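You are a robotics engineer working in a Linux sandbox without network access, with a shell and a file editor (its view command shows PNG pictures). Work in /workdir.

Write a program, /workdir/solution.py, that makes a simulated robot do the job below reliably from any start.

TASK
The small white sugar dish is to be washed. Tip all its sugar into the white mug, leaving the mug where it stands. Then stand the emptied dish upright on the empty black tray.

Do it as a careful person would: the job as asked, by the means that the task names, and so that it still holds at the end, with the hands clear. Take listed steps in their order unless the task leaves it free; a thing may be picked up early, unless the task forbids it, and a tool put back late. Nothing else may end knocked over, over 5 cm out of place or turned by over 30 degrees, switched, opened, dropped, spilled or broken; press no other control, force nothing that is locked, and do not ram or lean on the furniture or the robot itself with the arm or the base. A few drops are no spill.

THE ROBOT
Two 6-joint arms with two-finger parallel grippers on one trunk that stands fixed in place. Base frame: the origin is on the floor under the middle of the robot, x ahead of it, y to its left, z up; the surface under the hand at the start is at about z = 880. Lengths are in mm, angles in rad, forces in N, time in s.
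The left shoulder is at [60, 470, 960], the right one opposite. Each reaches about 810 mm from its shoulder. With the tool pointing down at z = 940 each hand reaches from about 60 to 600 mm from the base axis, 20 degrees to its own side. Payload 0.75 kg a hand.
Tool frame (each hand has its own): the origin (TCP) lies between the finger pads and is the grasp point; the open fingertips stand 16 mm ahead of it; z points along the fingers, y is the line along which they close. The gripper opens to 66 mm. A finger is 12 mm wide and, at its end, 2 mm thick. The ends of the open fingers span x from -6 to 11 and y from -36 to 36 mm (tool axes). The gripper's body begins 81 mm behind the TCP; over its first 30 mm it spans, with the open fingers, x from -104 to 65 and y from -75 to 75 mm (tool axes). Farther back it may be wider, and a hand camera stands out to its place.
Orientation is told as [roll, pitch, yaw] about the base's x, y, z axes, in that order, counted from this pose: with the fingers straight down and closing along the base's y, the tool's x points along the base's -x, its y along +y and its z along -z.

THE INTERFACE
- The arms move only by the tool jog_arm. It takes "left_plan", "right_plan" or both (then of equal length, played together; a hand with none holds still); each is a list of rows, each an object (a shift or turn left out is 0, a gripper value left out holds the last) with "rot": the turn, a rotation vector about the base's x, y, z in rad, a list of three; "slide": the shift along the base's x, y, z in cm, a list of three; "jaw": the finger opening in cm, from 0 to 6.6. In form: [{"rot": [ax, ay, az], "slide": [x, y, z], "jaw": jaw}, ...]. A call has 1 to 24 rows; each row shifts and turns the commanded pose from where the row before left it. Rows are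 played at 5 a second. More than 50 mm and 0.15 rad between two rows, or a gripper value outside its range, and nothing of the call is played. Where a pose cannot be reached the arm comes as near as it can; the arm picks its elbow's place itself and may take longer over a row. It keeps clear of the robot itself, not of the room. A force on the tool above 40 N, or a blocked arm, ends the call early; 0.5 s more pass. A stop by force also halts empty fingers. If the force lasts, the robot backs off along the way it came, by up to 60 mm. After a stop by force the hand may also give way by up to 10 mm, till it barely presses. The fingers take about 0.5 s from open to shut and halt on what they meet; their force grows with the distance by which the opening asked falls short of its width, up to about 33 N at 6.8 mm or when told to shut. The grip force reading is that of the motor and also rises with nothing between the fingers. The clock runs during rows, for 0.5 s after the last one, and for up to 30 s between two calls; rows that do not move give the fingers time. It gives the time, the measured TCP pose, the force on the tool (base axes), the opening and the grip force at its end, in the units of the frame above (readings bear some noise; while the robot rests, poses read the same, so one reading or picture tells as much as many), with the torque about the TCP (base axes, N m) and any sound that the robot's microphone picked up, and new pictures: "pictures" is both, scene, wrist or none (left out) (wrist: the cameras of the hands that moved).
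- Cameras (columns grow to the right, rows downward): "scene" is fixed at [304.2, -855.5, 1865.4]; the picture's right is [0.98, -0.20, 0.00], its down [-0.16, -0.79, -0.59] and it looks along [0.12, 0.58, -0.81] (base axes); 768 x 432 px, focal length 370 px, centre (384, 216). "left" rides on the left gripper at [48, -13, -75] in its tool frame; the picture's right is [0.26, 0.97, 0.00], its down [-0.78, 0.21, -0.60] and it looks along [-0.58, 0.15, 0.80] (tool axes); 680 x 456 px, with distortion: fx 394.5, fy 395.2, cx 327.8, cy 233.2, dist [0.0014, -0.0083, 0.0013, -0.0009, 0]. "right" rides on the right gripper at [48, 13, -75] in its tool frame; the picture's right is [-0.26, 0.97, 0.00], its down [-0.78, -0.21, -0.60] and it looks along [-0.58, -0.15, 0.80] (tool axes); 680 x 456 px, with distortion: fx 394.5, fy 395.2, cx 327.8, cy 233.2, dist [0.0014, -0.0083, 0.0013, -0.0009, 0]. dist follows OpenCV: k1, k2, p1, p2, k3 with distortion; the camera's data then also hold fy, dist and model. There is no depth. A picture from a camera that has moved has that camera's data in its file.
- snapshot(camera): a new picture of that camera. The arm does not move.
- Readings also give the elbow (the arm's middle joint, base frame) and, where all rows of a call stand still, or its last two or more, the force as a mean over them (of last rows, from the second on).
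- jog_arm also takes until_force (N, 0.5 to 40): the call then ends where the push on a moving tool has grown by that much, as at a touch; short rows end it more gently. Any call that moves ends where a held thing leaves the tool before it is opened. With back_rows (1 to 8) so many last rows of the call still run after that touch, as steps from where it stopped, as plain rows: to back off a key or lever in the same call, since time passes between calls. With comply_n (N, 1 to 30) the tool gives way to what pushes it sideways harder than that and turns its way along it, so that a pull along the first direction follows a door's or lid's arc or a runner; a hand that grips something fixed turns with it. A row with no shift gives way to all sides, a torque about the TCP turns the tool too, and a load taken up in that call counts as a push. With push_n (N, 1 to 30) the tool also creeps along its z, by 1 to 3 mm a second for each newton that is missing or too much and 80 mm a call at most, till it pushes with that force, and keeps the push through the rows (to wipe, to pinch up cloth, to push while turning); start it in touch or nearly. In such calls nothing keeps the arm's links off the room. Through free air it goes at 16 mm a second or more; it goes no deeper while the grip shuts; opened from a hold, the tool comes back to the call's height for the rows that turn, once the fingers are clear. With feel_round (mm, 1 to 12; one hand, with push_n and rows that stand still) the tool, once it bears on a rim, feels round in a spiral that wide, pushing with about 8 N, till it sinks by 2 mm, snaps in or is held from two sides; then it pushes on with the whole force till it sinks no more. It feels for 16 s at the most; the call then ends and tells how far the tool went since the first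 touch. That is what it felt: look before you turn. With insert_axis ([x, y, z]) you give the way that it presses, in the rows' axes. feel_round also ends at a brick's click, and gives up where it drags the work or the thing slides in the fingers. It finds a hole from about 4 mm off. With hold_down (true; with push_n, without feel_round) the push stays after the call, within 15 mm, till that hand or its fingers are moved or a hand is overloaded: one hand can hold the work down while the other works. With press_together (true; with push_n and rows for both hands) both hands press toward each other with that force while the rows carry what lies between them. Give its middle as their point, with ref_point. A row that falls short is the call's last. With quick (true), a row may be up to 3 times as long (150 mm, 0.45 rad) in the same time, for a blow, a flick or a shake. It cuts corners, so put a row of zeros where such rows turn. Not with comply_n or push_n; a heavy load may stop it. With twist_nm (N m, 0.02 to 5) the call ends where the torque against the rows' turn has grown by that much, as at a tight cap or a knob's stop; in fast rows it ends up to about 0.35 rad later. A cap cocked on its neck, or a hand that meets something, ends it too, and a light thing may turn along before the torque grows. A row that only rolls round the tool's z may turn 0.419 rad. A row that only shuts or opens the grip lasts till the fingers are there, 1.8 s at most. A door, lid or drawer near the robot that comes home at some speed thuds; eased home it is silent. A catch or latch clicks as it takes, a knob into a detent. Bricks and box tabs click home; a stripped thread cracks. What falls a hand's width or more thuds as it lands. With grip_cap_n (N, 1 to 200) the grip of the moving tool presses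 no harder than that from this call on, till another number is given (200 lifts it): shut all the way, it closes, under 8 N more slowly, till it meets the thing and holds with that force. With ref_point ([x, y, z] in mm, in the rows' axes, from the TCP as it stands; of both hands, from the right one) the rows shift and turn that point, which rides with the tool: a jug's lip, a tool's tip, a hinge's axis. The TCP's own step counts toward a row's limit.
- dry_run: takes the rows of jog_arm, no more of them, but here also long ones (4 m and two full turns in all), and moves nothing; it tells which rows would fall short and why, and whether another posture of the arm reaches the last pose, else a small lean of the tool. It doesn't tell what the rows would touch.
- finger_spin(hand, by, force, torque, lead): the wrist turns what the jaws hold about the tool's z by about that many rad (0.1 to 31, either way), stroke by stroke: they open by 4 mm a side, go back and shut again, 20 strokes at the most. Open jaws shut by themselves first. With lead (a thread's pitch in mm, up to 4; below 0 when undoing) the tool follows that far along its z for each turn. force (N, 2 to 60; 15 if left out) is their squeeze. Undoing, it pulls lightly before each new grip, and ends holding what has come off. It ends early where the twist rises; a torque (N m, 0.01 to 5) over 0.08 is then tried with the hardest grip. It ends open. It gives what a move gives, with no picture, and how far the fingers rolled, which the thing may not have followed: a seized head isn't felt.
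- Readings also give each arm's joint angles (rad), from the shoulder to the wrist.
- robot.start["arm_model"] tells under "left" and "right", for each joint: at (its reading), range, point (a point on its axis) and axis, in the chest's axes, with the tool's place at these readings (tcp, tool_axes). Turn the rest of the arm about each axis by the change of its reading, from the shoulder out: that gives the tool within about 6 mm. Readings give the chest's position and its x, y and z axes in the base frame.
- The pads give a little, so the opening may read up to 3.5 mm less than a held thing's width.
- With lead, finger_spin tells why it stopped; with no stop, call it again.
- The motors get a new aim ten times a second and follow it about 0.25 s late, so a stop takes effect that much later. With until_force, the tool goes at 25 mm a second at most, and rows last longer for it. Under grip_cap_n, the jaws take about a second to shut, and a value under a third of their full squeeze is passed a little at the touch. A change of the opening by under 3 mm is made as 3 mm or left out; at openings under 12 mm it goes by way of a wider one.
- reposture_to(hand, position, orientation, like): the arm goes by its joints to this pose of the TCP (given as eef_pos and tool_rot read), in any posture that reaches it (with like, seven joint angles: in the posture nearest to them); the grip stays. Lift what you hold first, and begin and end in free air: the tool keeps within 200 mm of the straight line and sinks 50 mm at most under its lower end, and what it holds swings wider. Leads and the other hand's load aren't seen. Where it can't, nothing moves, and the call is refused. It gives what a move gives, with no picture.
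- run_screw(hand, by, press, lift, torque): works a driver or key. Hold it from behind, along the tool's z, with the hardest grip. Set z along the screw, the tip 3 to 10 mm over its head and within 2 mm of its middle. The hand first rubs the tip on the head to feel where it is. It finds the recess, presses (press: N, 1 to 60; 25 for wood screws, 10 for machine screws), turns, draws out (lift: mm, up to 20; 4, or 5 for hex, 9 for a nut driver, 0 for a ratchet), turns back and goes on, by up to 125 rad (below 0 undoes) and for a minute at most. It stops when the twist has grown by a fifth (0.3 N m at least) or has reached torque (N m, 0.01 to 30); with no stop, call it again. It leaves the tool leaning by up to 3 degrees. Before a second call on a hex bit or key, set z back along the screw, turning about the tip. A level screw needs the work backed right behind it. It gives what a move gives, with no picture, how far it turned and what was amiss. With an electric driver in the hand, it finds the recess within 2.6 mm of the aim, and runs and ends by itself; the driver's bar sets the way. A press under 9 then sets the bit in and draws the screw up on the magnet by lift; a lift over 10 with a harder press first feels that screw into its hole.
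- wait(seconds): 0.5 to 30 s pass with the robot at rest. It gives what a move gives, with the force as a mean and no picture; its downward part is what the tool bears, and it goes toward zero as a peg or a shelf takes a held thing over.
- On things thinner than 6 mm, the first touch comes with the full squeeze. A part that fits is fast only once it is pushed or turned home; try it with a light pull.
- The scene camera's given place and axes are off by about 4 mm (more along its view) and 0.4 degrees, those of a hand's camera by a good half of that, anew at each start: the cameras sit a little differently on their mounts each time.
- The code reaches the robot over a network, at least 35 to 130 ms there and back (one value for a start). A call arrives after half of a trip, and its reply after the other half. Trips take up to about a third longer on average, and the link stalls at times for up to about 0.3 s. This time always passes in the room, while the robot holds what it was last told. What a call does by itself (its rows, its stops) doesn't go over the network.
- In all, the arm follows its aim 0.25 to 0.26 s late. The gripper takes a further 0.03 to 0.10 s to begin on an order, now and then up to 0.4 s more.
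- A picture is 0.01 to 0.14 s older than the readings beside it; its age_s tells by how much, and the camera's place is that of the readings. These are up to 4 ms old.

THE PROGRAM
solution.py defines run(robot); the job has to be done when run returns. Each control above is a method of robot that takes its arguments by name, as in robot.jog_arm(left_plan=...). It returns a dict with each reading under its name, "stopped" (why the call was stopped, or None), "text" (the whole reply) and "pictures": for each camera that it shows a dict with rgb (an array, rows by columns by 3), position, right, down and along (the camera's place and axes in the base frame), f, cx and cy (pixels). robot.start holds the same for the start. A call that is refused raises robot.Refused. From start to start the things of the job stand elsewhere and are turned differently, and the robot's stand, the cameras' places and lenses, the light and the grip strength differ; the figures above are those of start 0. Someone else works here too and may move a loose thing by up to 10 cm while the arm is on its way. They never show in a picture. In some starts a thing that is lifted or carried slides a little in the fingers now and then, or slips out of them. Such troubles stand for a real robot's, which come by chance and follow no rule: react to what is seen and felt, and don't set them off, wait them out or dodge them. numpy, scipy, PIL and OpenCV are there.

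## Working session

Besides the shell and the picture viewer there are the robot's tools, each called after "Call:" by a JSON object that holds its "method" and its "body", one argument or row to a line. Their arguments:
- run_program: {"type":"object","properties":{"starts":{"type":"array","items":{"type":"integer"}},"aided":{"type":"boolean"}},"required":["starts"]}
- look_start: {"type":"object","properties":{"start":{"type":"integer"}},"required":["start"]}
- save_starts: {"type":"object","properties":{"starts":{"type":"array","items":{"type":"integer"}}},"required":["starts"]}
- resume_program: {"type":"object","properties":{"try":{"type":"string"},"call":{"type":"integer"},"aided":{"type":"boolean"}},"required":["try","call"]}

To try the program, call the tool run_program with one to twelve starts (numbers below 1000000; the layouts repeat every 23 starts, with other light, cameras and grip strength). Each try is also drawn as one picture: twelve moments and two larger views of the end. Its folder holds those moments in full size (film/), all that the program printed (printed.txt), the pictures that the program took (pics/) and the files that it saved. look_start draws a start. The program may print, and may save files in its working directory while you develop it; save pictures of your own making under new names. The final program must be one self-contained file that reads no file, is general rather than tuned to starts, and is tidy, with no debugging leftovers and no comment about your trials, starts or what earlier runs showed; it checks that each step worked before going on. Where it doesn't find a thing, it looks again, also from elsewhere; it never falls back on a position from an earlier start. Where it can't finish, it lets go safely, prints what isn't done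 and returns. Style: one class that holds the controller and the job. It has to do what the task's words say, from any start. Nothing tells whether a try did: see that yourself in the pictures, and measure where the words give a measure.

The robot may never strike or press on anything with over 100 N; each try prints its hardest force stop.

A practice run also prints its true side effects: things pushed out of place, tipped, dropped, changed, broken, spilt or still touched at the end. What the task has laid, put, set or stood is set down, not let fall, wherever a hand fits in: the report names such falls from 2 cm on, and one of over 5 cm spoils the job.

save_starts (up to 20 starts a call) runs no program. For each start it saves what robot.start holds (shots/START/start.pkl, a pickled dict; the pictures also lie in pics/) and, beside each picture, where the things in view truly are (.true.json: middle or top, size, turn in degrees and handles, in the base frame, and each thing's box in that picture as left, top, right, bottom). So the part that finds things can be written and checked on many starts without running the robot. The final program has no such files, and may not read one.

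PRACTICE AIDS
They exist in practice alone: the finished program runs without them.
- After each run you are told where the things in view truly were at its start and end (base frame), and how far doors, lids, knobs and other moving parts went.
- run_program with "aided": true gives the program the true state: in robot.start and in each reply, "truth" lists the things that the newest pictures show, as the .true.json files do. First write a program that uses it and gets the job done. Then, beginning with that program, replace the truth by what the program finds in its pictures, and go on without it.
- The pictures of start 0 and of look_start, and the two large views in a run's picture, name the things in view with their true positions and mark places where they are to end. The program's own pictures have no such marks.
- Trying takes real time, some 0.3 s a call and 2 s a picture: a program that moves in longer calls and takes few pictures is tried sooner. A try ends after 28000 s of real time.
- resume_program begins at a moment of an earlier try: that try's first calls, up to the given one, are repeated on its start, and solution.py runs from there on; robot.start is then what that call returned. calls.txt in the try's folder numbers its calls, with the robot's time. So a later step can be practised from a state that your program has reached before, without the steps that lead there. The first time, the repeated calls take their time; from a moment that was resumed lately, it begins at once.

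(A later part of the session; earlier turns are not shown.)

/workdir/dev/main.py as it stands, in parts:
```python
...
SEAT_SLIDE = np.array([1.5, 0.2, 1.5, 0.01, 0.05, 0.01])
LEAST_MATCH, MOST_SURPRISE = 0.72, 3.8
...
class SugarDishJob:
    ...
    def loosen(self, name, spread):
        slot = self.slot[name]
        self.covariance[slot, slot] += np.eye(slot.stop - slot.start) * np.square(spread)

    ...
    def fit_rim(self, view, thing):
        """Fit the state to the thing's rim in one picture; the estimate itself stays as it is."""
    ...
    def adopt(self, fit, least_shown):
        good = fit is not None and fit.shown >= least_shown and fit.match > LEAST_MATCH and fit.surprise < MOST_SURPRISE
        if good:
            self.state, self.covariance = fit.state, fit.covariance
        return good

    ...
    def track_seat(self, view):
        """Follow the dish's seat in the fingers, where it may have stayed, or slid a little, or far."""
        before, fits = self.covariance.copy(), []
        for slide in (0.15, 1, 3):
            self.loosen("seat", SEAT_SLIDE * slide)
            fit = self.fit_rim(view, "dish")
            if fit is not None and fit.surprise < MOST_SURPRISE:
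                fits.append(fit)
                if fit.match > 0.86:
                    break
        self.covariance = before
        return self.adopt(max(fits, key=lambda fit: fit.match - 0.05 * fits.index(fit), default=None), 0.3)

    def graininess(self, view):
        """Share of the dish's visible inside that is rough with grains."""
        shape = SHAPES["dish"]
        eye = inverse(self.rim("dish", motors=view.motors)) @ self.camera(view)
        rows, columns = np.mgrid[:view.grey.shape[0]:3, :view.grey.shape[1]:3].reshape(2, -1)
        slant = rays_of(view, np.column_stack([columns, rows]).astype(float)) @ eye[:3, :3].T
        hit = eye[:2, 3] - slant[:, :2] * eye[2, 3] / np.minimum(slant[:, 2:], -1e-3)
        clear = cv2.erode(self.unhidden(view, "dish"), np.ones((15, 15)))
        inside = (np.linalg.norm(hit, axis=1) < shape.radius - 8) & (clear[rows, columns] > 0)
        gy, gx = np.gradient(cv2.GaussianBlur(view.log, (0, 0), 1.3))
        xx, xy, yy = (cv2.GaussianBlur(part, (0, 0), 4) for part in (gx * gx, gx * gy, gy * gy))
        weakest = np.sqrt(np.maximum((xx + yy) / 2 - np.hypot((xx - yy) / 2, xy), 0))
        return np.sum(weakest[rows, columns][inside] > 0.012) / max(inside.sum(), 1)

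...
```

```bash
cd /workdir && python - <<'E'
s=open('dev/main.py').read()
a=s.index("        before, fits = self.covariance.copy(), []"); b=s.index("    def graininess")
s=s[:a]+'''        before, best, to_beat = self.covariance.copy(), None, 0
        for slide in (0.15, 1, 3):
            self.loosen("seat", SEAT_SLIDE * slide)
            fit = self.fit_rim(view, "dish")
            if fit is not None and fit.surprise < MOST_SURPRISE and fit.match > to_beat:
                best, to_beat = fit, fit.match + 0.05
            if to_beat > 0.92:
                break
        self.covariance = before
        return self.adopt(best, 0.3)

'''+s[b:]
open('dev/main.py','w').write(s)
E
cat dev/main.py dev/debug.py > solution.py; cd dev; (python t16.py 011_start17 100 > /tmp/o2 2>&1 & python t16.py 011_start13 80 > /tmp/o1 2>&1; wait;  cat /tmp/o2 /tmp/o1 | grep seat | cut -c1-200)
```

```text
31 left seat True ([ 57  40 100] s1.00 u2.3) ([45 27 98] s1.00 u2.1) ([57 38 97] s1.00 u1.2) [ 2.3 -0.6  2.6 -0.3  3.   0.3] err [ 1.3  8.8 -1. ] tilt 7.5/10
33 left seat True ([ 10  65 100] s1.00 u3.3) ([ 42  53 100] s1.00 u0.7) ([ 78  90 100] s0.99 u1.5) [ 3.  -0.9  2.4 -2.7  0.5  1.6] err [0.4 9.2 0.4] tilt 9.7/10
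37 left seat True ([ 86  70 100] s0.99 u0.6) [ 3.  -0.9  2.3 -2.9  0.3  1.7] err [1.3 8.7 1.8] tilt 10.6/11
42 left seat True ([ 86  80 100] s0.99 u0.3) [ 3.  -0.9  2.2 -3.   0.2  1.7] err [1.5 9.1 1.4] tilt 7.2/7
78 right seat True ([ 96  14 100] s0.96 u1.8) ([29 25 93] s0.97 u1.4) ([ 65  28 100] s0.98 u2.1) [ 0.   0.1  2.7  0.8  1.9 -1.4] err [-5.9  3.8 -0.3] tilt 2.4/3
80 right seat True ([ 91  19 100] s0.96 u0.4) ([ 42  15 100] s0.97 u1.6) ([ 5 67 83] s0.99 u1.6) [-0.   0.1  3.   0.8  2.1 -1.3] err [-5.7  4.  -1. ] tilt 3.1/3
84 right seat True ([98 66 97] s0.94 u2.1) [-0.   0.4  1.6  2.   0.8 -1.4] err [-4.5  1.2 -0.3] tilt 1.6/4
88 right seat True ([94 75 95] s0.93 u1.5) [-0.1  0.6  1.   2.6  0.2 -1.4] err [-5.5  3.   0.2] tilt 28.8/28
92 right seat True ([98 93 97] s0.94 u1.3) [-0.1  0.7  0.8  3.  -0.2 -1.4] err [-6.7  3.  -0.5] tilt 51.6/51
28 right seat True ([ 94  80 100] s0.79 u2.2) [ 1.1  1.3  0.2  0.8  0.4 -0.2] err [ 3.5 -0.5 -1.7] tilt 0.9/1
30 right seat True ([ 60  62 100] s0.78 u1.5) ([ 84  65 100] s0.77 u1.0) [ 1.3  1.6 -0.7  0.7 -0.5  0.1] err [ 3.3 -0.6 -1.4] tilt 0.8/1
34 right seat True ([56 53 22] s0.77 u0.9) ([ 66  60 100] s0.80 u4.4) ([ 65  40 100] s0.80 u1.5) [ 2.3  1.5  6.1  0.6 -3.8 -0.2] err [1.5 1.  1.7] tilt 4.0/7
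38 right seat True ([ 28  52 100] s0.81 u4.0) ([ 98  80 100] s0.81 u2.1) [ 2.1  0.9  7.7 -0.6 -6.9  0.1] err [ 3.  -1.2 -1.2] tilt 29.2/30
42 right seat True ([93 78 93] s0.81 u1.0) [ 1.8  0.6  8.5 -0.8 -6.6  0.2] err [ 3.6 -1.5 -2.2] tilt 52.3/52
46 right seat True ([ 97  78 100] s0.82 u1.0) [ 1.6  0.5  9.2 -1.  -6.5  0.2] err [ 3.3 -1.  -3.3] tilt 64.4/64
50 right seat True ([ 98  80 100] s0.82 u0.8) [ 1.5  0.3  9.6 -1.1 -6.4  0.2] err [ 3.6 -0.4 -3.9] tilt 73.3/73
54 right seat True ([100  78 100] s0.82 u0.7) [ 1.4  0.3 10.  -1.1 -6.3  0.2] err [ 3.3 -0.  -4.8] tilt 80.1/79
56 right seat True ([100  80 100] s0.83 u0.5) [ 1.3  0.2 10.2 -1.1 -6.2  0.2] err [ 3.6  0.  -5.2] tilt 87.0/86
58 right seat True ([100  82 100] s0.83 u0.6) [ 1.2  0.2 10.3 -1.  -6.2  0.1] err [ 3.2  0.7 -5.1] tilt 94.1/93
60 right seat True ([100  83  10] s0.83 u5.6) ([100  88 100] s0.84 u1.3) [ 1.1  0.2 10.6 -0.7 -9.8  0.2] err [ 2.9  0.7 -5.7] tilt 99.5/99
62 right seat True ([100  90 100] s0.84 u0.3) [ 1.1  0.2 10.5 -0.6 -9.8  0.2] err [ 3.4  1.2 -4.5] tilt 111.2/110
65 right seat True ([100  87 100] s0.84 u0.2) [ 1.   0.2 10.5 -0.5 -9.8  0.2] err [ 3.8  1.6 -4.5] tilt 120.9/120
69 right seat True ([ 85  35 100] s0.84 u1.3) ([ 85  83 100] s0.83 u0.6) [ 1.2  0.1 11.3 -0.7 -9.8  0.3] err [ 4.  -2.3 -3.2] tilt 1.8/2
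73 right seat True ([ 87  47 100] s0.83 u6.7) ([ 87  70 100] s0.84 u1.6) [  1.6  -0.   11.9  -1.4 -13.5   0.5] err [ 3.7 -0.3 -4.8] tilt 4.1/5
77 right seat True ([ 83  77 100] s0.83 u0.5) [  1.6   0.   11.7  -1.3 -13.3   0.5] err [ 3.7 -0.7 -4.4] tilt 1.0/1
```

Call:
{"method": "run_program", "body": {
  "starts": [17,14,2,22,23,24,25,26,27,28,29,30],
  "aided": true
}}

```text
start 17: the program ran to its end; ended at 143 s after 117 calls; force stops 0; side effects: none; picture: runs/012_start17/film.png
truly, at the start (base frame, mm): sugar dish middle [493.0, 144.0, 903.0], turned 169.0 degrees; mug middle [542.0, -132.0, 924.0], turned 113.0 degrees; black tray top [505.0, -511.0, 884.0], turned -129.0 degrees; kettle switch middle [633.0, 463.0, 918.0], turned to 0.0 degrees (shut 0.0, open 14.0)
truly, at the end (base frame, mm): sugar dish middle [520.0, -506.0, 906.0], turned 97.0 degrees; mug middle [542.0, -132.0, 924.0], turned 113.0 degrees; black tray top [505.0, -511.0, 884.0], turned -129.0 degrees; serving tray middle [505.0, -511.0, 889.0], turned -129.0 degrees
truly, parts that move: kettle switch turns from 0 (shut) to 14 (open) degrees: 0 at the start, 0 to 0 on the way, 0 at the end; kettle lid turns from 0 (shut) to 82 (open) degrees: -0 at the start, -0 to -0 on the way, -0 at the end; spray bottle trigger turns from 0 (shut) to 20 (open) degrees: -0 at the start, -0 to -0 on the way, -0 at the end
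Done: the sugar is in the mug and the dish stands on the black tray.
F 31; seat lost @22; seat lost @24; slide z0 r-0 @28; mug anew by left 10 @77

start 14: the program ran to its end; ended at 103 s after 87 calls; force stops 0; side effects: none; picture: runs/012_start14/film.png
truly, at the start (base frame, mm): sugar dish middle [389.0, 124.0, 903.0], turned 168.0 degrees; mug middle [574.0, -202.0, 924.0], turned 34.0 degrees; black tray top [440.0, -548.0, 884.0], turned -21.0 degrees; kettle switch middle [633.0, 413.0, 918.0], turned to 0.0 degrees (shut 0.0, open 14.0); kettle lid middle [731.0, 465.0, 1095.0], turned to -0.0 degrees (shut 0.0, open 82.0); serving tray middle [440.0, -548.0, 889.0], turned -21.0 degrees
truly, at the end (base frame, mm): sugar dish middle [457.0, -544.0, 906.0], turned 90.0 degrees; mug middle [574.0, -202.0, 924.0], turned 34.0 degrees; black tray top [440.0, -548.0, 884.0], turned -21.0 degrees; serving tray middle [440.0, -548.0, 889.0], turned -21.0 degrees
truly, parts that move: kettle switch turns from 0 (shut) to 14 (open) degrees: 0 at the start, 0 to 0 on the way, 0 at the end; kettle lid turns from 0 (shut) to 82 (open) degrees: -0 at the start, -0 to -0 on the way, -0 at the end; top drawer slides from 0 (shut) to 370 (open) mm: 0 at the start, 0 to 0 on the way, 0 at the end; spray bottle trigger turns from 0 (shut) to 20 (open) degrees: -0 at the start, -0 to -0 on the way, -0 at the end
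Done: the sugar is in the mug and the dish stands on the black tray.
F 33; slide z-0 r-4 @36; slide z-0 r-4 @73

start 2: the program ran to its end; ended at 99 s after 83 calls; force stops 0; side effects: none; picture: runs/012_start2/film.png
truly, at the start (base frame, mm): sugar dish middle [400.0, -34.0, 903.0], turned 82.0 degrees; mug middle [571.0, -58.0, 924.0], turned 174.0 degrees; black tray top [513.0, -309.0, 884.0], turned -11.0 degrees; serving tray middle [513.0, -309.0, 889.0], turned -11.0 degrees; kettle switch middle [633.0, 463.0, 918.0], turned to 0.0 degrees (shut 0.0, open 14.0); kettle lid middle [731.0, 515.0, 1095.0], turned to -0.0 degrees (shut 0.0, open 82.0)
truly, at the end (base frame, mm): sugar dish middle [507.0, -296.0, 906.0], turned 50.0 degrees; mug middle [571.0, -58.0, 924.0], turned 174.0 degrees; black tray top [513.0, -309.0, 884.0], turned -11.0 degrees; serving tray middle [513.0, -309.0, 889.0], turned -11.0 degrees
truly, parts that move: kettle switch turns from 0 (shut) to 14 (open) degrees: 0 at the start, 0 to 0 on the way, 0 at the end; kettle lid turns from 0 (shut) to 82 (open) degrees: -0 at the start, -0 to -0 on the way, -0 at the end; spray bottle trigger turns from 0 (shut) to 20 (open) degrees: -0 at the start, -0 to -0 on the way, -0 at the end
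Done: the sugar is in the mug and the dish stands on the black tray.
F 34;

start 22: the program ran to its end; ended at 101 s after 85 calls; force stops 0; side effects: none; picture: runs/012_start22/film.png
truly, at the start (base frame, mm): sugar dish middle [407.0, 77.0, 903.0], turned -65.0 degrees; mug middle [539.0, -162.0, 924.0], turned 167.0 degrees; black tray top [407.0, -507.0, 884.0], turned 25.0 degrees; kettle switch middle [583.0, 463.0, 918.0], turned to 0.0 degrees (shut 0.0, open 14.0); kettle middle [680.0, 487.0, 994.0], turned -90.0 degrees
truly, at the end (base frame, mm): sugar dish middle [420.0, -501.0, 906.0], turned -127.0 degrees; mug middle [539.0, -162.0, 924.0], turned 167.0 degrees; black tray top [407.0, -507.0, 884.0], turned 25.0 degrees; serving tray middle [407.0, -507.0, 889.0], turned 25.0 degrees
truly, parts that move: kettle switch turns from 0 (shut) to 14 (open) degrees: 0 at the start, 0 to 0 on the way, 0 at the end; spray bottle trigger turns from 0 (shut) to 20 (open) degrees: -0 at the start, -0 to -0 on the way, -0 at the end
Done: the sugar is in the mug and the dish stands on the black tray.
F 32;

start 23: the program ran to its end; ended at 153 s after 117 calls; force stops 0; side effects: none; picture: runs/012_start23/film.png
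truly, at the start (base frame, mm): sugar dish middle [484.0, 147.0, 903.0], turned 118.0 degrees; mug middle [506.0, -192.0, 924.0], turned 153.0 degrees; black tray top [495.0, -514.0, 884.0], turned -13.0 degrees; kettle switch middle [634.0, 412.0, 918.0], turned to 0.0 degrees (shut 0.0, open 14.0); kettle lid middle [731.0, 464.0, 1095.0], turned to -0.0 degrees (shut 0.0, open 82.0)
truly, at the end (base frame, mm): sugar dish middle [501.0, -515.0, 906.0], turned 47.0 degrees; mug middle [506.0, -192.0, 924.0], turned 153.0 degrees; black tray top [495.0, -514.0, 884.0], turned -13.0 degrees; serving tray middle [495.0, -514.0, 889.0], turned -13.0 degrees
truly, parts that move: kettle switch turns from 0 (shut) to 14 (open) degrees: 0 at the start, 0 to 0 on the way, 0 at the end; kettle lid turns from 0 (shut) to 82 (open) degrees: -0 at the start, -0 to -0 on the way, -0 at the end; top drawer slides from 0 (shut) to 370 (open) mm: 0 at the start, 0 to 0 on the way, 0 at the end
Done: the sugar is in the mug and the dish stands on the black tray.
F 28; dish anew by scene 2 @1

start 24: the program ran to its end; ended at 99 s after 83 calls; force stops 0; side effects: none; picture: runs/012_start24/film.png
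truly, at the start (base frame, mm): sugar dish middle [386.0, -11.0, 903.0], turned 111.0 degrees; mug middle [400.0, -170.0, 924.0], turned -10.0 degrees; black tray top [449.0, -453.0, 884.0], turned -28.0 degrees; serving tray middle [449.0, -453.0, 889.0], turned -28.0 degrees; kettle switch middle [634.0, 412.0, 918.0], turned to 0.0 degrees (shut 0.0, open 14.0)
truly, at the end (base frame, mm): sugar dish middle [457.0, -441.0, 906.0], turned 59.0 degrees; mug middle [400.0, -170.0, 924.0], turned -10.0 degrees; black tray top [449.0, -453.0, 884.0], turned -28.0 degrees; serving tray middle [449.0, -453.0, 889.0], turned -28.0 degrees
truly, parts that move: kettle switch turns from 0 (shut) to 14 (open) degrees: 0 at the start, 0 to 0 on the way, 0 at the end; top drawer slides from 0 (shut) to 370 (open) mm: 0 at the start, 0 to 0 on the way, 0 at the end
Done: the sugar is in the mug and the dish stands on the black tray.
F 24;

start 25: the program ran to its end; ended at 99 s after 84 calls; force stops 0; side effects: none; picture: runs/012_start25/film.png
truly, at the start (base frame, mm): sugar dish middle [400.0, -34.0, 903.0], turned 82.0 degrees; mug middle [571.0, -59.0, 924.0], turned 174.0 degrees; black tray top [513.0, -309.0, 884.0], turned -11.0 degrees; kettle switch middle [634.0, 462.0, 918.0], turned to 0.0 degrees (shut 0.0, open 14.0); serving tray middle [513.0, -309.0, 889.0], turned -11.0 degrees; kettle lid middle [731.0, 514.0, 1095.0], turned to -0.0 degrees (shut 0.0, open 82.0)
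truly, at the end (base frame, mm): sugar dish middle [514.0, -299.0, 906.0], turned 49.0 degrees; mug middle [571.0, -59.0, 924.0], turned 174.0 degrees; black tray top [513.0, -309.0, 884.0], turned -11.0 degrees; serving tray middle [513.0, -309.0, 889.0], turned -11.0 degrees
truly, parts that move: kettle switch turns from 0 (shut) to 14 (open) degrees: 0 at the start, 0 to 0 on the way, 0 at the end; kettle lid turns from 0 (shut) to 82 (open) degrees: -0 at the start, -0 to -0 on the way, -0 at the end; top drawer slides from 0 (shut) to 370 (open) mm: 0 at the start, 0 to 0 on the way, 0 at the end; spray bottle trigger turns from 0 (shut) to 20 (open) degrees: -0 at the start, -0 to -0 on the way, -0 at the end
Done: the sugar is in the mug and the dish stands on the black tray.
F 36;

start 26: the program ran to its end; ended at 97 s after 82 calls; force stops 0; side effects: none; picture: runs/012_start26/film.png
truly, at the start (base frame, mm): sugar dish middle [320.0, 34.0, 903.0], turned -79.0 degrees; mug middle [491.0, -140.0, 924.0], turned -152.0 degrees; black tray top [454.0, -433.0, 884.0], turned -120.0 degrees; kettle switch middle [584.0, 462.0, 918.0], turned to 0.0 degrees (shut 0.0, open 14.0); kettle middle [680.0, 486.0, 994.0], turned -90.0 degrees; serving tray middle [454.0, -433.0, 889.0], turned -120.0 degrees
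truly, at the end (base frame, mm): sugar dish middle [473.0, -436.0, 906.0], turned -131.0 degrees; mug middle [491.0, -140.0, 924.0], turned -152.0 degrees; black tray top [454.0, -433.0, 884.0], turned -120.0 degrees; serving tray middle [454.0, -433.0, 889.0], turned -120.0 degrees
truly, parts that move: kettle switch turns from 0 (shut) to 14 (open) degrees: 0 at the start, 0 to 0 on the way, 0 at the end; spray bottle trigger turns from 0 (shut) to 20 (open) degrees: -0 at the start, -0 to -0 on the way, -0 at the end
Done: the sugar is in the mug and the dish stands on the black tray.
F 29;

start 27: the program ran to its end; ended at 105 s after 84 calls; force stops 0; side effects: none; picture: runs/012_start27/film.png
truly, at the start (base frame, mm): sugar dish middle [301.0, 10.0, 903.0], turned -70.0 degrees; mug middle [474.0, -172.0, 924.0], turned 150.0 degrees; black tray top [422.0, -531.0, 884.0], turned 171.0 degrees; kettle switch middle [584.0, 362.0, 918.0], turned to 0.0 degrees (shut 0.0, open 14.0); serving tray middle [422.0, -531.0, 889.0], turned 171.0 degrees; kettle middle [680.0, 386.0, 994.0], turned -90.0 degrees
truly, at the end (base frame, mm): sugar dish middle [432.0, -515.0, 906.0], turned -138.0 degrees; mug middle [474.0, -172.0, 924.0], turned 150.0 degrees; black tray top [422.0, -531.0, 884.0], turned 171.0 degrees; serving tray middle [422.0, -531.0, 889.0], turned 171.0 degrees
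truly, parts that move: kettle switch turns from 0 (shut) to 14 (open) degrees: 0 at the start, 0 to 0 on the way, 0 at the end; top drawer slides from 0 (shut) to 370 (open) mm: 0 at the start, 0 to 0 on the way, 0 at the end; spray bottle trigger turns from 0 (shut) to 20 (open) degrees: -0 at the start, -0 to -0 on the way, -0 at the end
Done: the sugar is in the mug and the dish stands on the black tray.
F 31; seat lost @26; slide z1 r-7 @71

start 28: the program ran to its end; ended at 152 s after 115 calls; force stops 0; side effects: none; picture: runs/012_start28/film.png
truly, at the start (base frame, mm): sugar dish middle [470.0, 189.0, 903.0], turned 152.0 degrees; mug middle [432.0, -153.0, 924.0], turned -98.0 degrees; black tray top [487.0, -468.0, 884.0], turned 99.0 degrees; kettle switch middle [634.0, 462.0, 918.0], turned to 0.0 degrees (shut 0.0, open 14.0)
truly, at the end (base frame, mm): sugar dish middle [493.0, -462.0, 906.0], turned 75.0 degrees; mug middle [432.0, -153.0, 924.0], turned -98.0 degrees; black tray top [487.0, -468.0, 884.0], turned 99.0 degrees; serving tray middle [487.0, -468.0, 889.0], turned 99.0 degrees
truly, parts that move: kettle switch turns from 0 (shut) to 14 (open) degrees: 0 at the start, 0 to 0 on the way, 0 at the end; kettle lid turns from 0 (shut) to 82 (open) degrees: -0 at the start, -0 to -0 on the way, -0 at the end; top drawer slides from 0 (shut) to 370 (open) mm: 0 at the start, 0 to 0 on the way, 0 at the end
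Done: the sugar is in the mug and the dish stands on the black tray.
F 32; seat lost @21; seat lost @23; slide z11 r-7 @27; slide z-3 r-5 @29; slide z2 r-4 @66

start 29: the program ran to its end; ended at 181 s after 169 calls; force stops 0; side effects: none; picture: runs/012_start29/film.png
truly, at the start (base frame, mm): sugar dish middle [370.0, 92.0, 903.0], turned 127.0 degrees; mug middle [601.0, -173.0, 924.0], turned 29.0 degrees; black tray top [417.0, -528.0, 884.0], turned -75.0 degrees; kettle switch middle [633.0, 413.0, 918.0], turned to 0.0 degrees (shut 0.0, open 14.0); kettle lid middle [731.0, 465.0, 1095.0], turned to -0.0 degrees (shut 0.0, open 82.0)
truly, at the end (base frame, mm): sugar dish middle [368.0, 93.0, 903.0], turned 129.0 degrees; mug middle [601.0, -173.0, 924.0], turned 29.0 degrees; black tray top [417.0, -528.0, 884.0], turned -75.0 degrees; serving tray middle [417.0, -528.0, 889.0], turned -75.0 degrees
truly, parts that move: kettle switch turns from 0 (shut) to 14 (open) degrees: 0 at the start, 0 to 0 on the way, 0 at the end; kettle lid turns from 0 (shut) to 82 (open) degrees: -0 at the start, -0 to -0 on the way, -0 at the end; top drawer slides from 0 (shut) to 370 (open) mm: 0 at the start, 0 to 0 on the way, 0 at the end; spray bottle trigger turns from 0 (shut) to 20 (open) degrees: -0 at the start, -0 to -0 on the way, -0 at the end
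Setback: the tray has been moved.
Setback: the tray has been moved.
Setback: the tray has been moved.
Setback: the tray has been moved.
Setback: the tray has been moved.
Setback: the tray has been moved.
Setback: the tray has been moved.
Setback: the tray has been moved.
Setback: the tray has been moved.
Not done: the dish does not stand on the black tray.
F 28;

start 30: the program ran to its end; ended at 99 s after 85 calls; force stops 0; side effects: none; picture: runs/012_start30/film.png
truly, at the start (base frame, mm): sugar dish middle [383.0, 12.0, 903.0], turned 92.0 degrees; mug middle [543.0, -113.0, 924.0], turned -47.0 degrees; black tray top [477.0, -431.0, 884.0], turned 142.0 degrees; kettle switch middle [633.0, 463.0, 918.0], turned to 0.0 degrees (shut 0.0, open 14.0); serving tray middle [477.0, -431.0, 889.0], turned 142.0 degrees
truly, at the end (base frame, mm): sugar dish middle [482.0, -417.0, 906.0], turned 42.0 degrees; mug middle [543.0, -113.0, 924.0], turned -47.0 degrees; black tray top [477.0, -431.0, 884.0], turned 142.0 degrees; serving tray middle [477.0, -431.0, 889.0], turned 142.0 degrees
truly, parts that move: kettle switch turns from 0 (shut) to 14 (open) degrees: 0 at the start, 0 to 0 on the way, 0 at the end; top drawer slides from 0 (shut) to 370 (open) mm: 0 at the start, 0 to 0 on the way, 0 at the end; spray bottle trigger turns from 0 (shut) to 20 (open) degrees: -0 at the start, -0 to -0 on the way, -0 at the end
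Done: the sugar is in the mug and the dish stands on the black tray.
F 32; slide z1 r-4 @40
```

```bash
cd /workdir; wc -l dev/main.py dev/debug.py; sed -n 1,330p dev/main.py
```

```text
 1029 dev/main.py
   96 dev/debug.py
 1125 total
"""Tip the sugar dish into the mug, then stand the dish on the black tray.

The dish is wider than the jaws, so it is pinched by its wall. Dish and mug are
found by their bright rims. Every rim that is seen updates one Kalman filter over
the places of the things, the dish's seat in the fingers, the joints' zero errors
and the cameras' mounting errors. Lengths are in mm, poses are 4 x 4 matrices.
"""
from itertools import product
from types import SimpleNamespace

import cv2
import numpy as np
from scipy.ndimage import gaussian_filter1d, map_coordinates, uniform_filter1d
from scipy.spatial.transform import Rotation

X, Y, Z = np.eye(3)
HANDS = ("right", "left")
MIRROR = {"right": 1, "left": -1}
TOOL_DOWN = np.diag([-1.0, 1.0, -1.0])
TOOL_IN_LINK = np.array([[0.0, 0, 1], [0, 1, 0], [-1, 0, 0]])
# How far the joints trail their command: a fixed part, and a part for each metre that the tool is out.
JOINT_SAG = np.array([[0, 0.0156, -0.011, 0, 0, 0], [0, -0.0626, 0, 0, 0, 0]])
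JOINT_FRICTION = np.array([[0.0037, 0.006, 0.007, 0.0024, 0.003, 0.0015], [0, 0.024, 0, 0, 0, 0]])
LEAD_LIMIT = np.array([20, 20, 25, 0.06, 0.06, 0.06])
# Near a straight elbow the joints' friction reads as a large force, so the wrist is kept within an easy reach.
LEAST_ELBOW, LEAST_WRIST = 0.64, 0.3
EASY_REACH, FULL_REACH = 566, 583

# The hand as boxes (x, y and z ranges in the tool frame), and a finger as two convex pieces.
HAND_BOXES = [(-8, 12, -20, 20, -15, 16), (-16, 20, -36, 36, -50, -15),
              (-24, 28, -55, 55, -81, -50), (-33, 35, -75, 75, -112, -81),
              (-106, -30, -23, 23, -132, -81), (35, 65, -26, 26, -100, -66),
              (-35, 35, -40, 40, -240, -112)]
FINGER_PIECES = [[(3, -1, 17), (11, -1, 17), (11, 3, 17), (3, -1, -45), (-37, 13, -45), (25, 27, -45)],
                 [(3, -1, -53), (19, 18, -35), (23, 35, -36), (7, 44, -35), (22, -1, -70),
                  (22, 27, -70), (-20, -1, -60), (-20, 30, -60)]]
ARM_RADIUS = 42

TABLE_Z = 880.0
WORK_MIDDLE = np.array([450.0, 0.0, TABLE_Z])
# Outer radius and width of the rim, height, and the outline as (radius, depth under the rim).
SHAPES = {"dish": SimpleNamespace(radius=44.1, band=3.25, height=45, outline=[(44.1, 0), (39.7, 33.7), (25, 45)]),
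          "mug": SimpleNamespace(radius=37.9, band=3.85, height=88, outline=[(37.9, 0), (37, 84), (34, 88)])}
MUG_ENVELOPE = [(37, 0), (58, 7), (72, 20)]  # with its handle on any side
TRAY_SIZE, TRAY_RIM, TRAY_FLOOR = np.array([328.0, 267.0]), 18, 4

GRIP_LEAN, GRIP_DEPTH, WALL_FLARE = np.radians(33), 10, 0.11
# How far the dish's shift and turn along the tool's axes may be off when it is taken, and change between two looks.
SEAT_AT_GRASP = np.array([2.5, 0.8, 2.5, 0.03, 0.04, 0.03])
SEAT_SLIDE = np.array([1.5, 0.2, 1.5, 0.01, 0.05, 0.01])
LEAST_MATCH, MOST_SURPRISE = 0.72, 3.8
JAW_OPEN, JAW_ASTRIDE = 66, 28
HOVER, LIFT_OFF, CRUISE = 65, 20, 113
# Tilt in degrees against the height of the pouring lip over the mug's rim.
LIP_HEIGHT = ([0, 30, 45, 60, 75, 90, 102, 111, 121, 131], [68, 56, 45, 33, 21, 13, 12, 17, 28, 40])
LIP_SETBACK = 10
TILT_AIMED, TILT_MOST = 52, 131
TILT_STOPS = (30, 52, 64, 73, 80, 87, 94, 102, 111, 121)
STEPS_ALLOWED, SETBACKS_ALLOWED = 30, 8


def turn(vector):
    return cv2.Rodrigues(np.asarray(vector, float))[0]


def turn_vector(rot):
    return Rotation.from_matrix(rot).as_rotvec()


def pose(rot=np.eye(3), at=(0, 0, 0)):
    result = np.eye(4)
    result[:3, :3], result[:3, 3] = rot, at
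    return result


def inverse(frame):
    return pose(frame[:3, :3].T, -frame[:3, :3].T @ frame[:3, 3])


def carry(frame, points):
    return np.asarray(points, float) @ frame[:3, :3].T + frame[:3, 3]


def shifted(frame, shift, spin=(0, 0, 0)):
    """The frame moved, and turned about its own origin, along the base's axes."""
    return pose(turn(spin) @ frame[:3, :3], frame[:3, 3] + shift)


def gap(start, end):
    """Shift and turn that lead from one frame to another."""
    return end[:3, 3] - start[:3, 3], turn_vector(end[:3, :3] @ start[:3, :3].T)


def line(start, end, step=25.0, angle_step=0.1):
    shift, spin = gap(start, end)
    count = int(max(1, np.ceil(np.linalg.norm(shift) / step), np.ceil(np.linalg.norm(spin) / angle_step)))
    return [shifted(start, shift * k / count, spin * k / count) for k in range(1, count + 1)]


def spokes(count, first=0.0, span=2 * np.pi):
    angle = first + np.arange(count) * span / count
    return np.column_stack([np.cos(angle), np.sin(angle), np.zeros(count)])


def body_points(shape):
    return np.vstack([spokes(24) * radius - Z * depth for radius, depth in shape.outline])


def box_points(box, spacing):
    axes = [np.linspace(low, high, int((high - low) / spacing) + 2) for low, high in zip(box[::2], box[1::2])]
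    return np.array(list(product(*axes)))


def jacobian(function, state):
    base = function(state)
    return base, np.stack([(function(state + step) - base) / 1e-4 for step in np.eye(len(state)) * 1e-4], -1)


def sample(image, pixels):
    return map_coordinates(image, [pixels[..., 1], pixels[..., 0]], order=1, mode="nearest")


def pixels_of(view, points):
    """Picture places of points that are given in the camera's frame."""
    depth = np.maximum(points[..., 2], 3.0)
    x, y = points[..., 0] / depth, points[..., 1] / depth
    k1, k2, p1, p2, k3 = view.dist
    r = np.minimum(x * x + y * y, 2.0)
    gain = 1 + r * (k1 + r * (k2 + r * k3))
    bent = [x * gain + 2 * p1 * x * y + p2 * (r + 2 * x * x), y * gain + p1 * (r + 2 * y * y) + 2 * p2 * x * y]
    return np.stack(bent, -1) * view.focal + view.centre


def rays_of(view, pixels):
    matrix = np.array([[view.focal[0], 0, view.centre[0]], [0, view.focal[1], view.centre[1]], [0, 0, 1]])
    flat = cv2.undistortPoints(pixels.reshape(-1, 1, 2), matrix, view.dist).reshape(-1, 2)
    return np.column_stack([flat, np.ones(len(flat))])


def wall_grip(hand):
    """The dish's rim in the frame of a tool that pinches its wall, leaning along the rim."""
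    side = -MIRROR[hand]
    flare = turn(X * side * WALL_FLARE)
    wall = SHAPES["dish"].radius - SHAPES["dish"].band / 2
    return inverse(pose(flare @ turn(-Y * GRIP_LEAN) @ TOOL_DOWN, -Y * side * wall - flare @ Z * GRIP_DEPTH))


HAND_POINTS = np.vstack([box_points(box, 25) for box in HAND_BOXES])


class SugarDishJob:
    """The controller of both arms and the job that it does with them."""

    def __init__(self, robot):
        self.robot = robot
        self.reading = robot.start
        self.random = np.random.default_rng(0)
        self.arms = {hand: self.describe_arm(hand) for hand in HANDS}
        self.worker, self.helper = HANDS
        self.holder = None
        self.tray = None
        self.origin = None
        self.passing_spot = None
        self.seen = set()
        self.emptied = False

        mount = [1.8, 1.8, 3.5] + [0.004] * 3
        joints = [0.02, 0.015, 0.015, 0.05, 0.03, 0.08]
        spreads = {"right": joints, "left": joints, "right mount": mount, "left mount": mount,
                   "scene mount": [5, 5, 8] + [0.007] * 3, "table": [3],
                   "dish": [1, 1, 0.3], "mug": [1, 1, 0.3], "seat": SEAT_AT_GRASP}
        ends = np.cumsum([len(spread) for spread in spreads.values()])
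        self.slot = {name: slice(end - len(spreads[name]), end) for name, end in zip(spreads, ends)}
        self.state = np.zeros(ends[-1])
        self.covariance = np.diag(np.concatenate(list(spreads.values())) ** 2)
        self.grip = np.eye(4)

    # ------------------------------------------------------------------ kinematics

    def describe_arm(self, hand):
        model = self.reading["arm_model"][hand]
        point = np.array(model["point"], float) + self.reading["chest position"]
        upper = point[3] - point[1]
        outward = turn(Z * MIRROR[hand] * model["at"][0]) @ X
        low, high = np.delete(np.array(model["range"]), 2, 0).T
        low[2], low[4] = LEAST_ELBOW, LEAST_WRIST
        tool = self.read_pose(hand)
        return SimpleNamespace(
            shoulder=point[1], upper=np.linalg.norm(upper), fore=np.linalg.norm(point[5] - point[3]),
            crank=np.arctan2(upper @ outward, upper[2]) - model["at"][1],
            hand=np.linalg.norm(np.array(model["tcp"]) - model["point"][5]), low=low, high=high,
            lens=inverse(tool) @ self.picture_pose(self.reading["pictures"][hand]),
            command=tool, lead=np.zeros(6), heading=np.zeros(6))

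    def read_pose(self, hand):
        rot = Rotation.from_euler("xyz", self.reading[f"{hand}_tool_rot"]).as_matrix()
        return pose(rot @ TOOL_DOWN, self.reading[f"{hand}_eef_pos"])

    def links(self, hand, q):
        """Elbow, wrist and tool pose at these joint angles."""
        arm, sign = self.arms[hand], MIRROR[hand]
        swing = turn(Z * sign * q[0])
        elbow = arm.shoulder + swing @ turn(Y * (q[1] + arm.crank)) @ Z * arm.upper
        fore = swing @ turn(Y * (q[1] + q[2] - np.pi / 2))
        wrist = elbow + fore[:, 0] * arm.fore
        rot = fore @ turn(X * sign * q[3]) @ turn(Y * q[4]) @ turn(X * sign * q[5]) @ TOOL_IN_LINK
        return elbow, wrist, pose(rot, wrist + rot[:, 2] * arm.hand)

    def joints_for(self, hand, tool):
        """Joint angles for a tool pose; the elbow comes out straight where it is out of reach."""
        arm, sign = self.arms[hand], MIRROR[hand]
        wrist = self.wrist(hand, tool)
        swing = np.arctan2(wrist[1], wrist[0])
        cosine = (wrist @ wrist - arm.upper ** 2 - arm.fore ** 2) / (2 * arm.upper * arm.fore)
        bend = np.arccos(np.clip(cosine, -1, 1))
        rise = (np.arctan2(np.hypot(*wrist[:2]), wrist[2])
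                - np.arctan2(arm.fore * np.sin(bend), arm.upper + arm.fore * np.cos(bend)))
        rest = (turn(Z * swing) @ turn(Y * (rise + bend - np.pi / 2))).T @ tool[:3, :3] @ TOOL_IN_LINK.T
        return np.array([sign * swing, rise - arm.crank, bend + arm.crank,
                         sign * np.arctan2(rest[1, 0], -rest[2, 0]), np.arccos(np.clip(rest[0, 0], -1, 1)),
                         sign * np.arctan2(rest[0, 1], rest[0, 2])])

    def motors(self, hand):
        return self.joints_for(hand, self.read_pose(hand))

    def motors_for(self, hand, tool):
        return self.joints_for(hand, tool) - self.state[self.slot[hand]]

    def tool(self, hand):
        """Where the tool truly is."""
        return self.links(hand, self.motors(hand) + self.state[self.slot[hand]])[2]

    def bearing(self, hand, place):
        return np.arctan2(*(place[:2] - self.arms[hand].shoulder[:2])[::-1])

    # ------------------------------------------------------------------ the estimate

    def restart(self, name, value, spread):
        """Forget what was known of one part of the state."""
        slot = self.slot[name]
        self.state[slot] = value
        self.covariance[slot, :] = self.covariance[:, slot] = 0
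        self.loosen(name, spread)

    def loosen(self, name, spread):
        slot = self.slot[name]
        self.covariance[slot, slot] += np.eye(slot.stop - slot.start) * np.square(spread)

    def table(self):
        return TABLE_Z + self.state[self.slot["table"]][0]

    def seat(self, state=None):
        """The dish's rim in the frame of the tool that holds it."""
        seat = (self.state if state is None else state)[self.slot["seat"]]
        return pose(turn(seat[3:]), seat[:3]) @ self.grip

    def rim(self, thing, state=None, motors=None):
        """Frame in the middle of a thing's rim, with z out of its mouth."""
        state = self.state if state is None else state
        if thing == "dish" and self.holder:
            q = motors[self.holder] if motors else self.motors(self.holder)
            return self.links(self.holder, q + state[self.slot[self.holder]])[2] @ self.seat(state)
        level = TABLE_Z + state[self.slot["table"]][0] + SHAPES[thing].height
        return pose(at=state[self.slot[thing]] + Z * level)

    def place(self, thing):
        return self.rim(thing)[:3, 3]

    def camera(self, view, state=None):
        state = self.state if state is None else state
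        error = state[self.slot[f"{view.name} mount"]]
        frame = view.frame
        if view.name in HANDS:
            q = view.motors[view.name] + state[self.slot[view.name]]
            frame = self.links(view.name, q)[2] @ self.arms[view.name].lens
        return frame @ pose(turn(error[3:]), error[:3])

    # ------------------------------------------------------------------ pictures

    @staticmethod
    def picture_pose(picture):
        axes = np.column_stack([picture["right"], picture["down"], picture["along"]])
        return pose(Rotation.from_matrix(axes).as_matrix(), picture["position"])

    def look(self, name):
        return self.view_of(name, self.robot.snapshot(camera=name)["pictures"][name])

    def view_of(self, name, picture):
        view = SimpleNamespace(
            name=name, rgb=picture["rgb"].astype(np.float32), frame=self.picture_pose(picture),
            focal=np.array([picture["f"], picture.get("fy", picture["f"])]),
            centre=np.array([picture["cx"], picture["cy"]]), dist=np.array(picture.get("dist", np.zeros(5)), float),
            motors={hand: self.motors(hand) for hand in HANDS})
        if name in HANDS:
            view.motors[name] = self.joints_for(name, view.frame @ inverse(self.arms[name].lens))
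        view.grey = view.rgb.mean(2)
        view.log = np.log(view.grey + 12)
        view.robot = self.robot_pieces(view)
        return view

    def robot_pieces(self, view):
        """The parts of the robot that may be in the way of a camera, as convex point sets."""
        pieces = []
        cube = box_points((-ARM_RADIUS, ARM_RADIUS) * 3, 999) * 0.8
        for hand in HANDS:
            elbow, wrist, tool = self.links(hand, view.motors[hand] + self.state[self.slot[hand]])
            half = Y * self.reading[f"{hand}_width"] / 2
            pieces += [carry(tool, (piece + half) * [1, sign, 1]) for piece in FINGER_PIECES for sign in (1, -1)]
            if hand != view.name:
                pieces += [carry(tool, box_points(box, 999)) for box in HAND_BOXES[3:]]
                pieces += [np.vstack([cube + elbow, cube + end]) for end in (wrist, self.arms[hand].shoulder)]
        return pieces

    def unhidden(self, view, wanted=None):
        """Mask of the pixels where neither the robot nor another vessel can hide the wanted thing."""
        eye = inverse(self.camera(view))
        pieces = list(view.robot)
        for thing in self.seen - {wanted}:
            rim = self.rim(thing, motors=view.motors)
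            if wanted in self.seen:
                behind = self.rim(wanted, motors=view.motors)
                if np.linalg.norm((eye @ rim)[:3, 3]) > np.linalg.norm((eye @ behind)[:3, 3]):
                    continue
            pieces.append(carry(rim, body_points(SHAPES[thing])))
        hidden = np.zeros(view.grey.shape, np.uint8)
        for piece in pieces:
            points = carry(eye, piece)
            if np.mean(points[:, 2] > 0) > 0.7:
                corners = np.clip(pixels_of(view, points), -5000, 5000).astype(np.int32)
                cv2.fillConvexPoly(hidden, cv2.convexHull(corners), 1)
```

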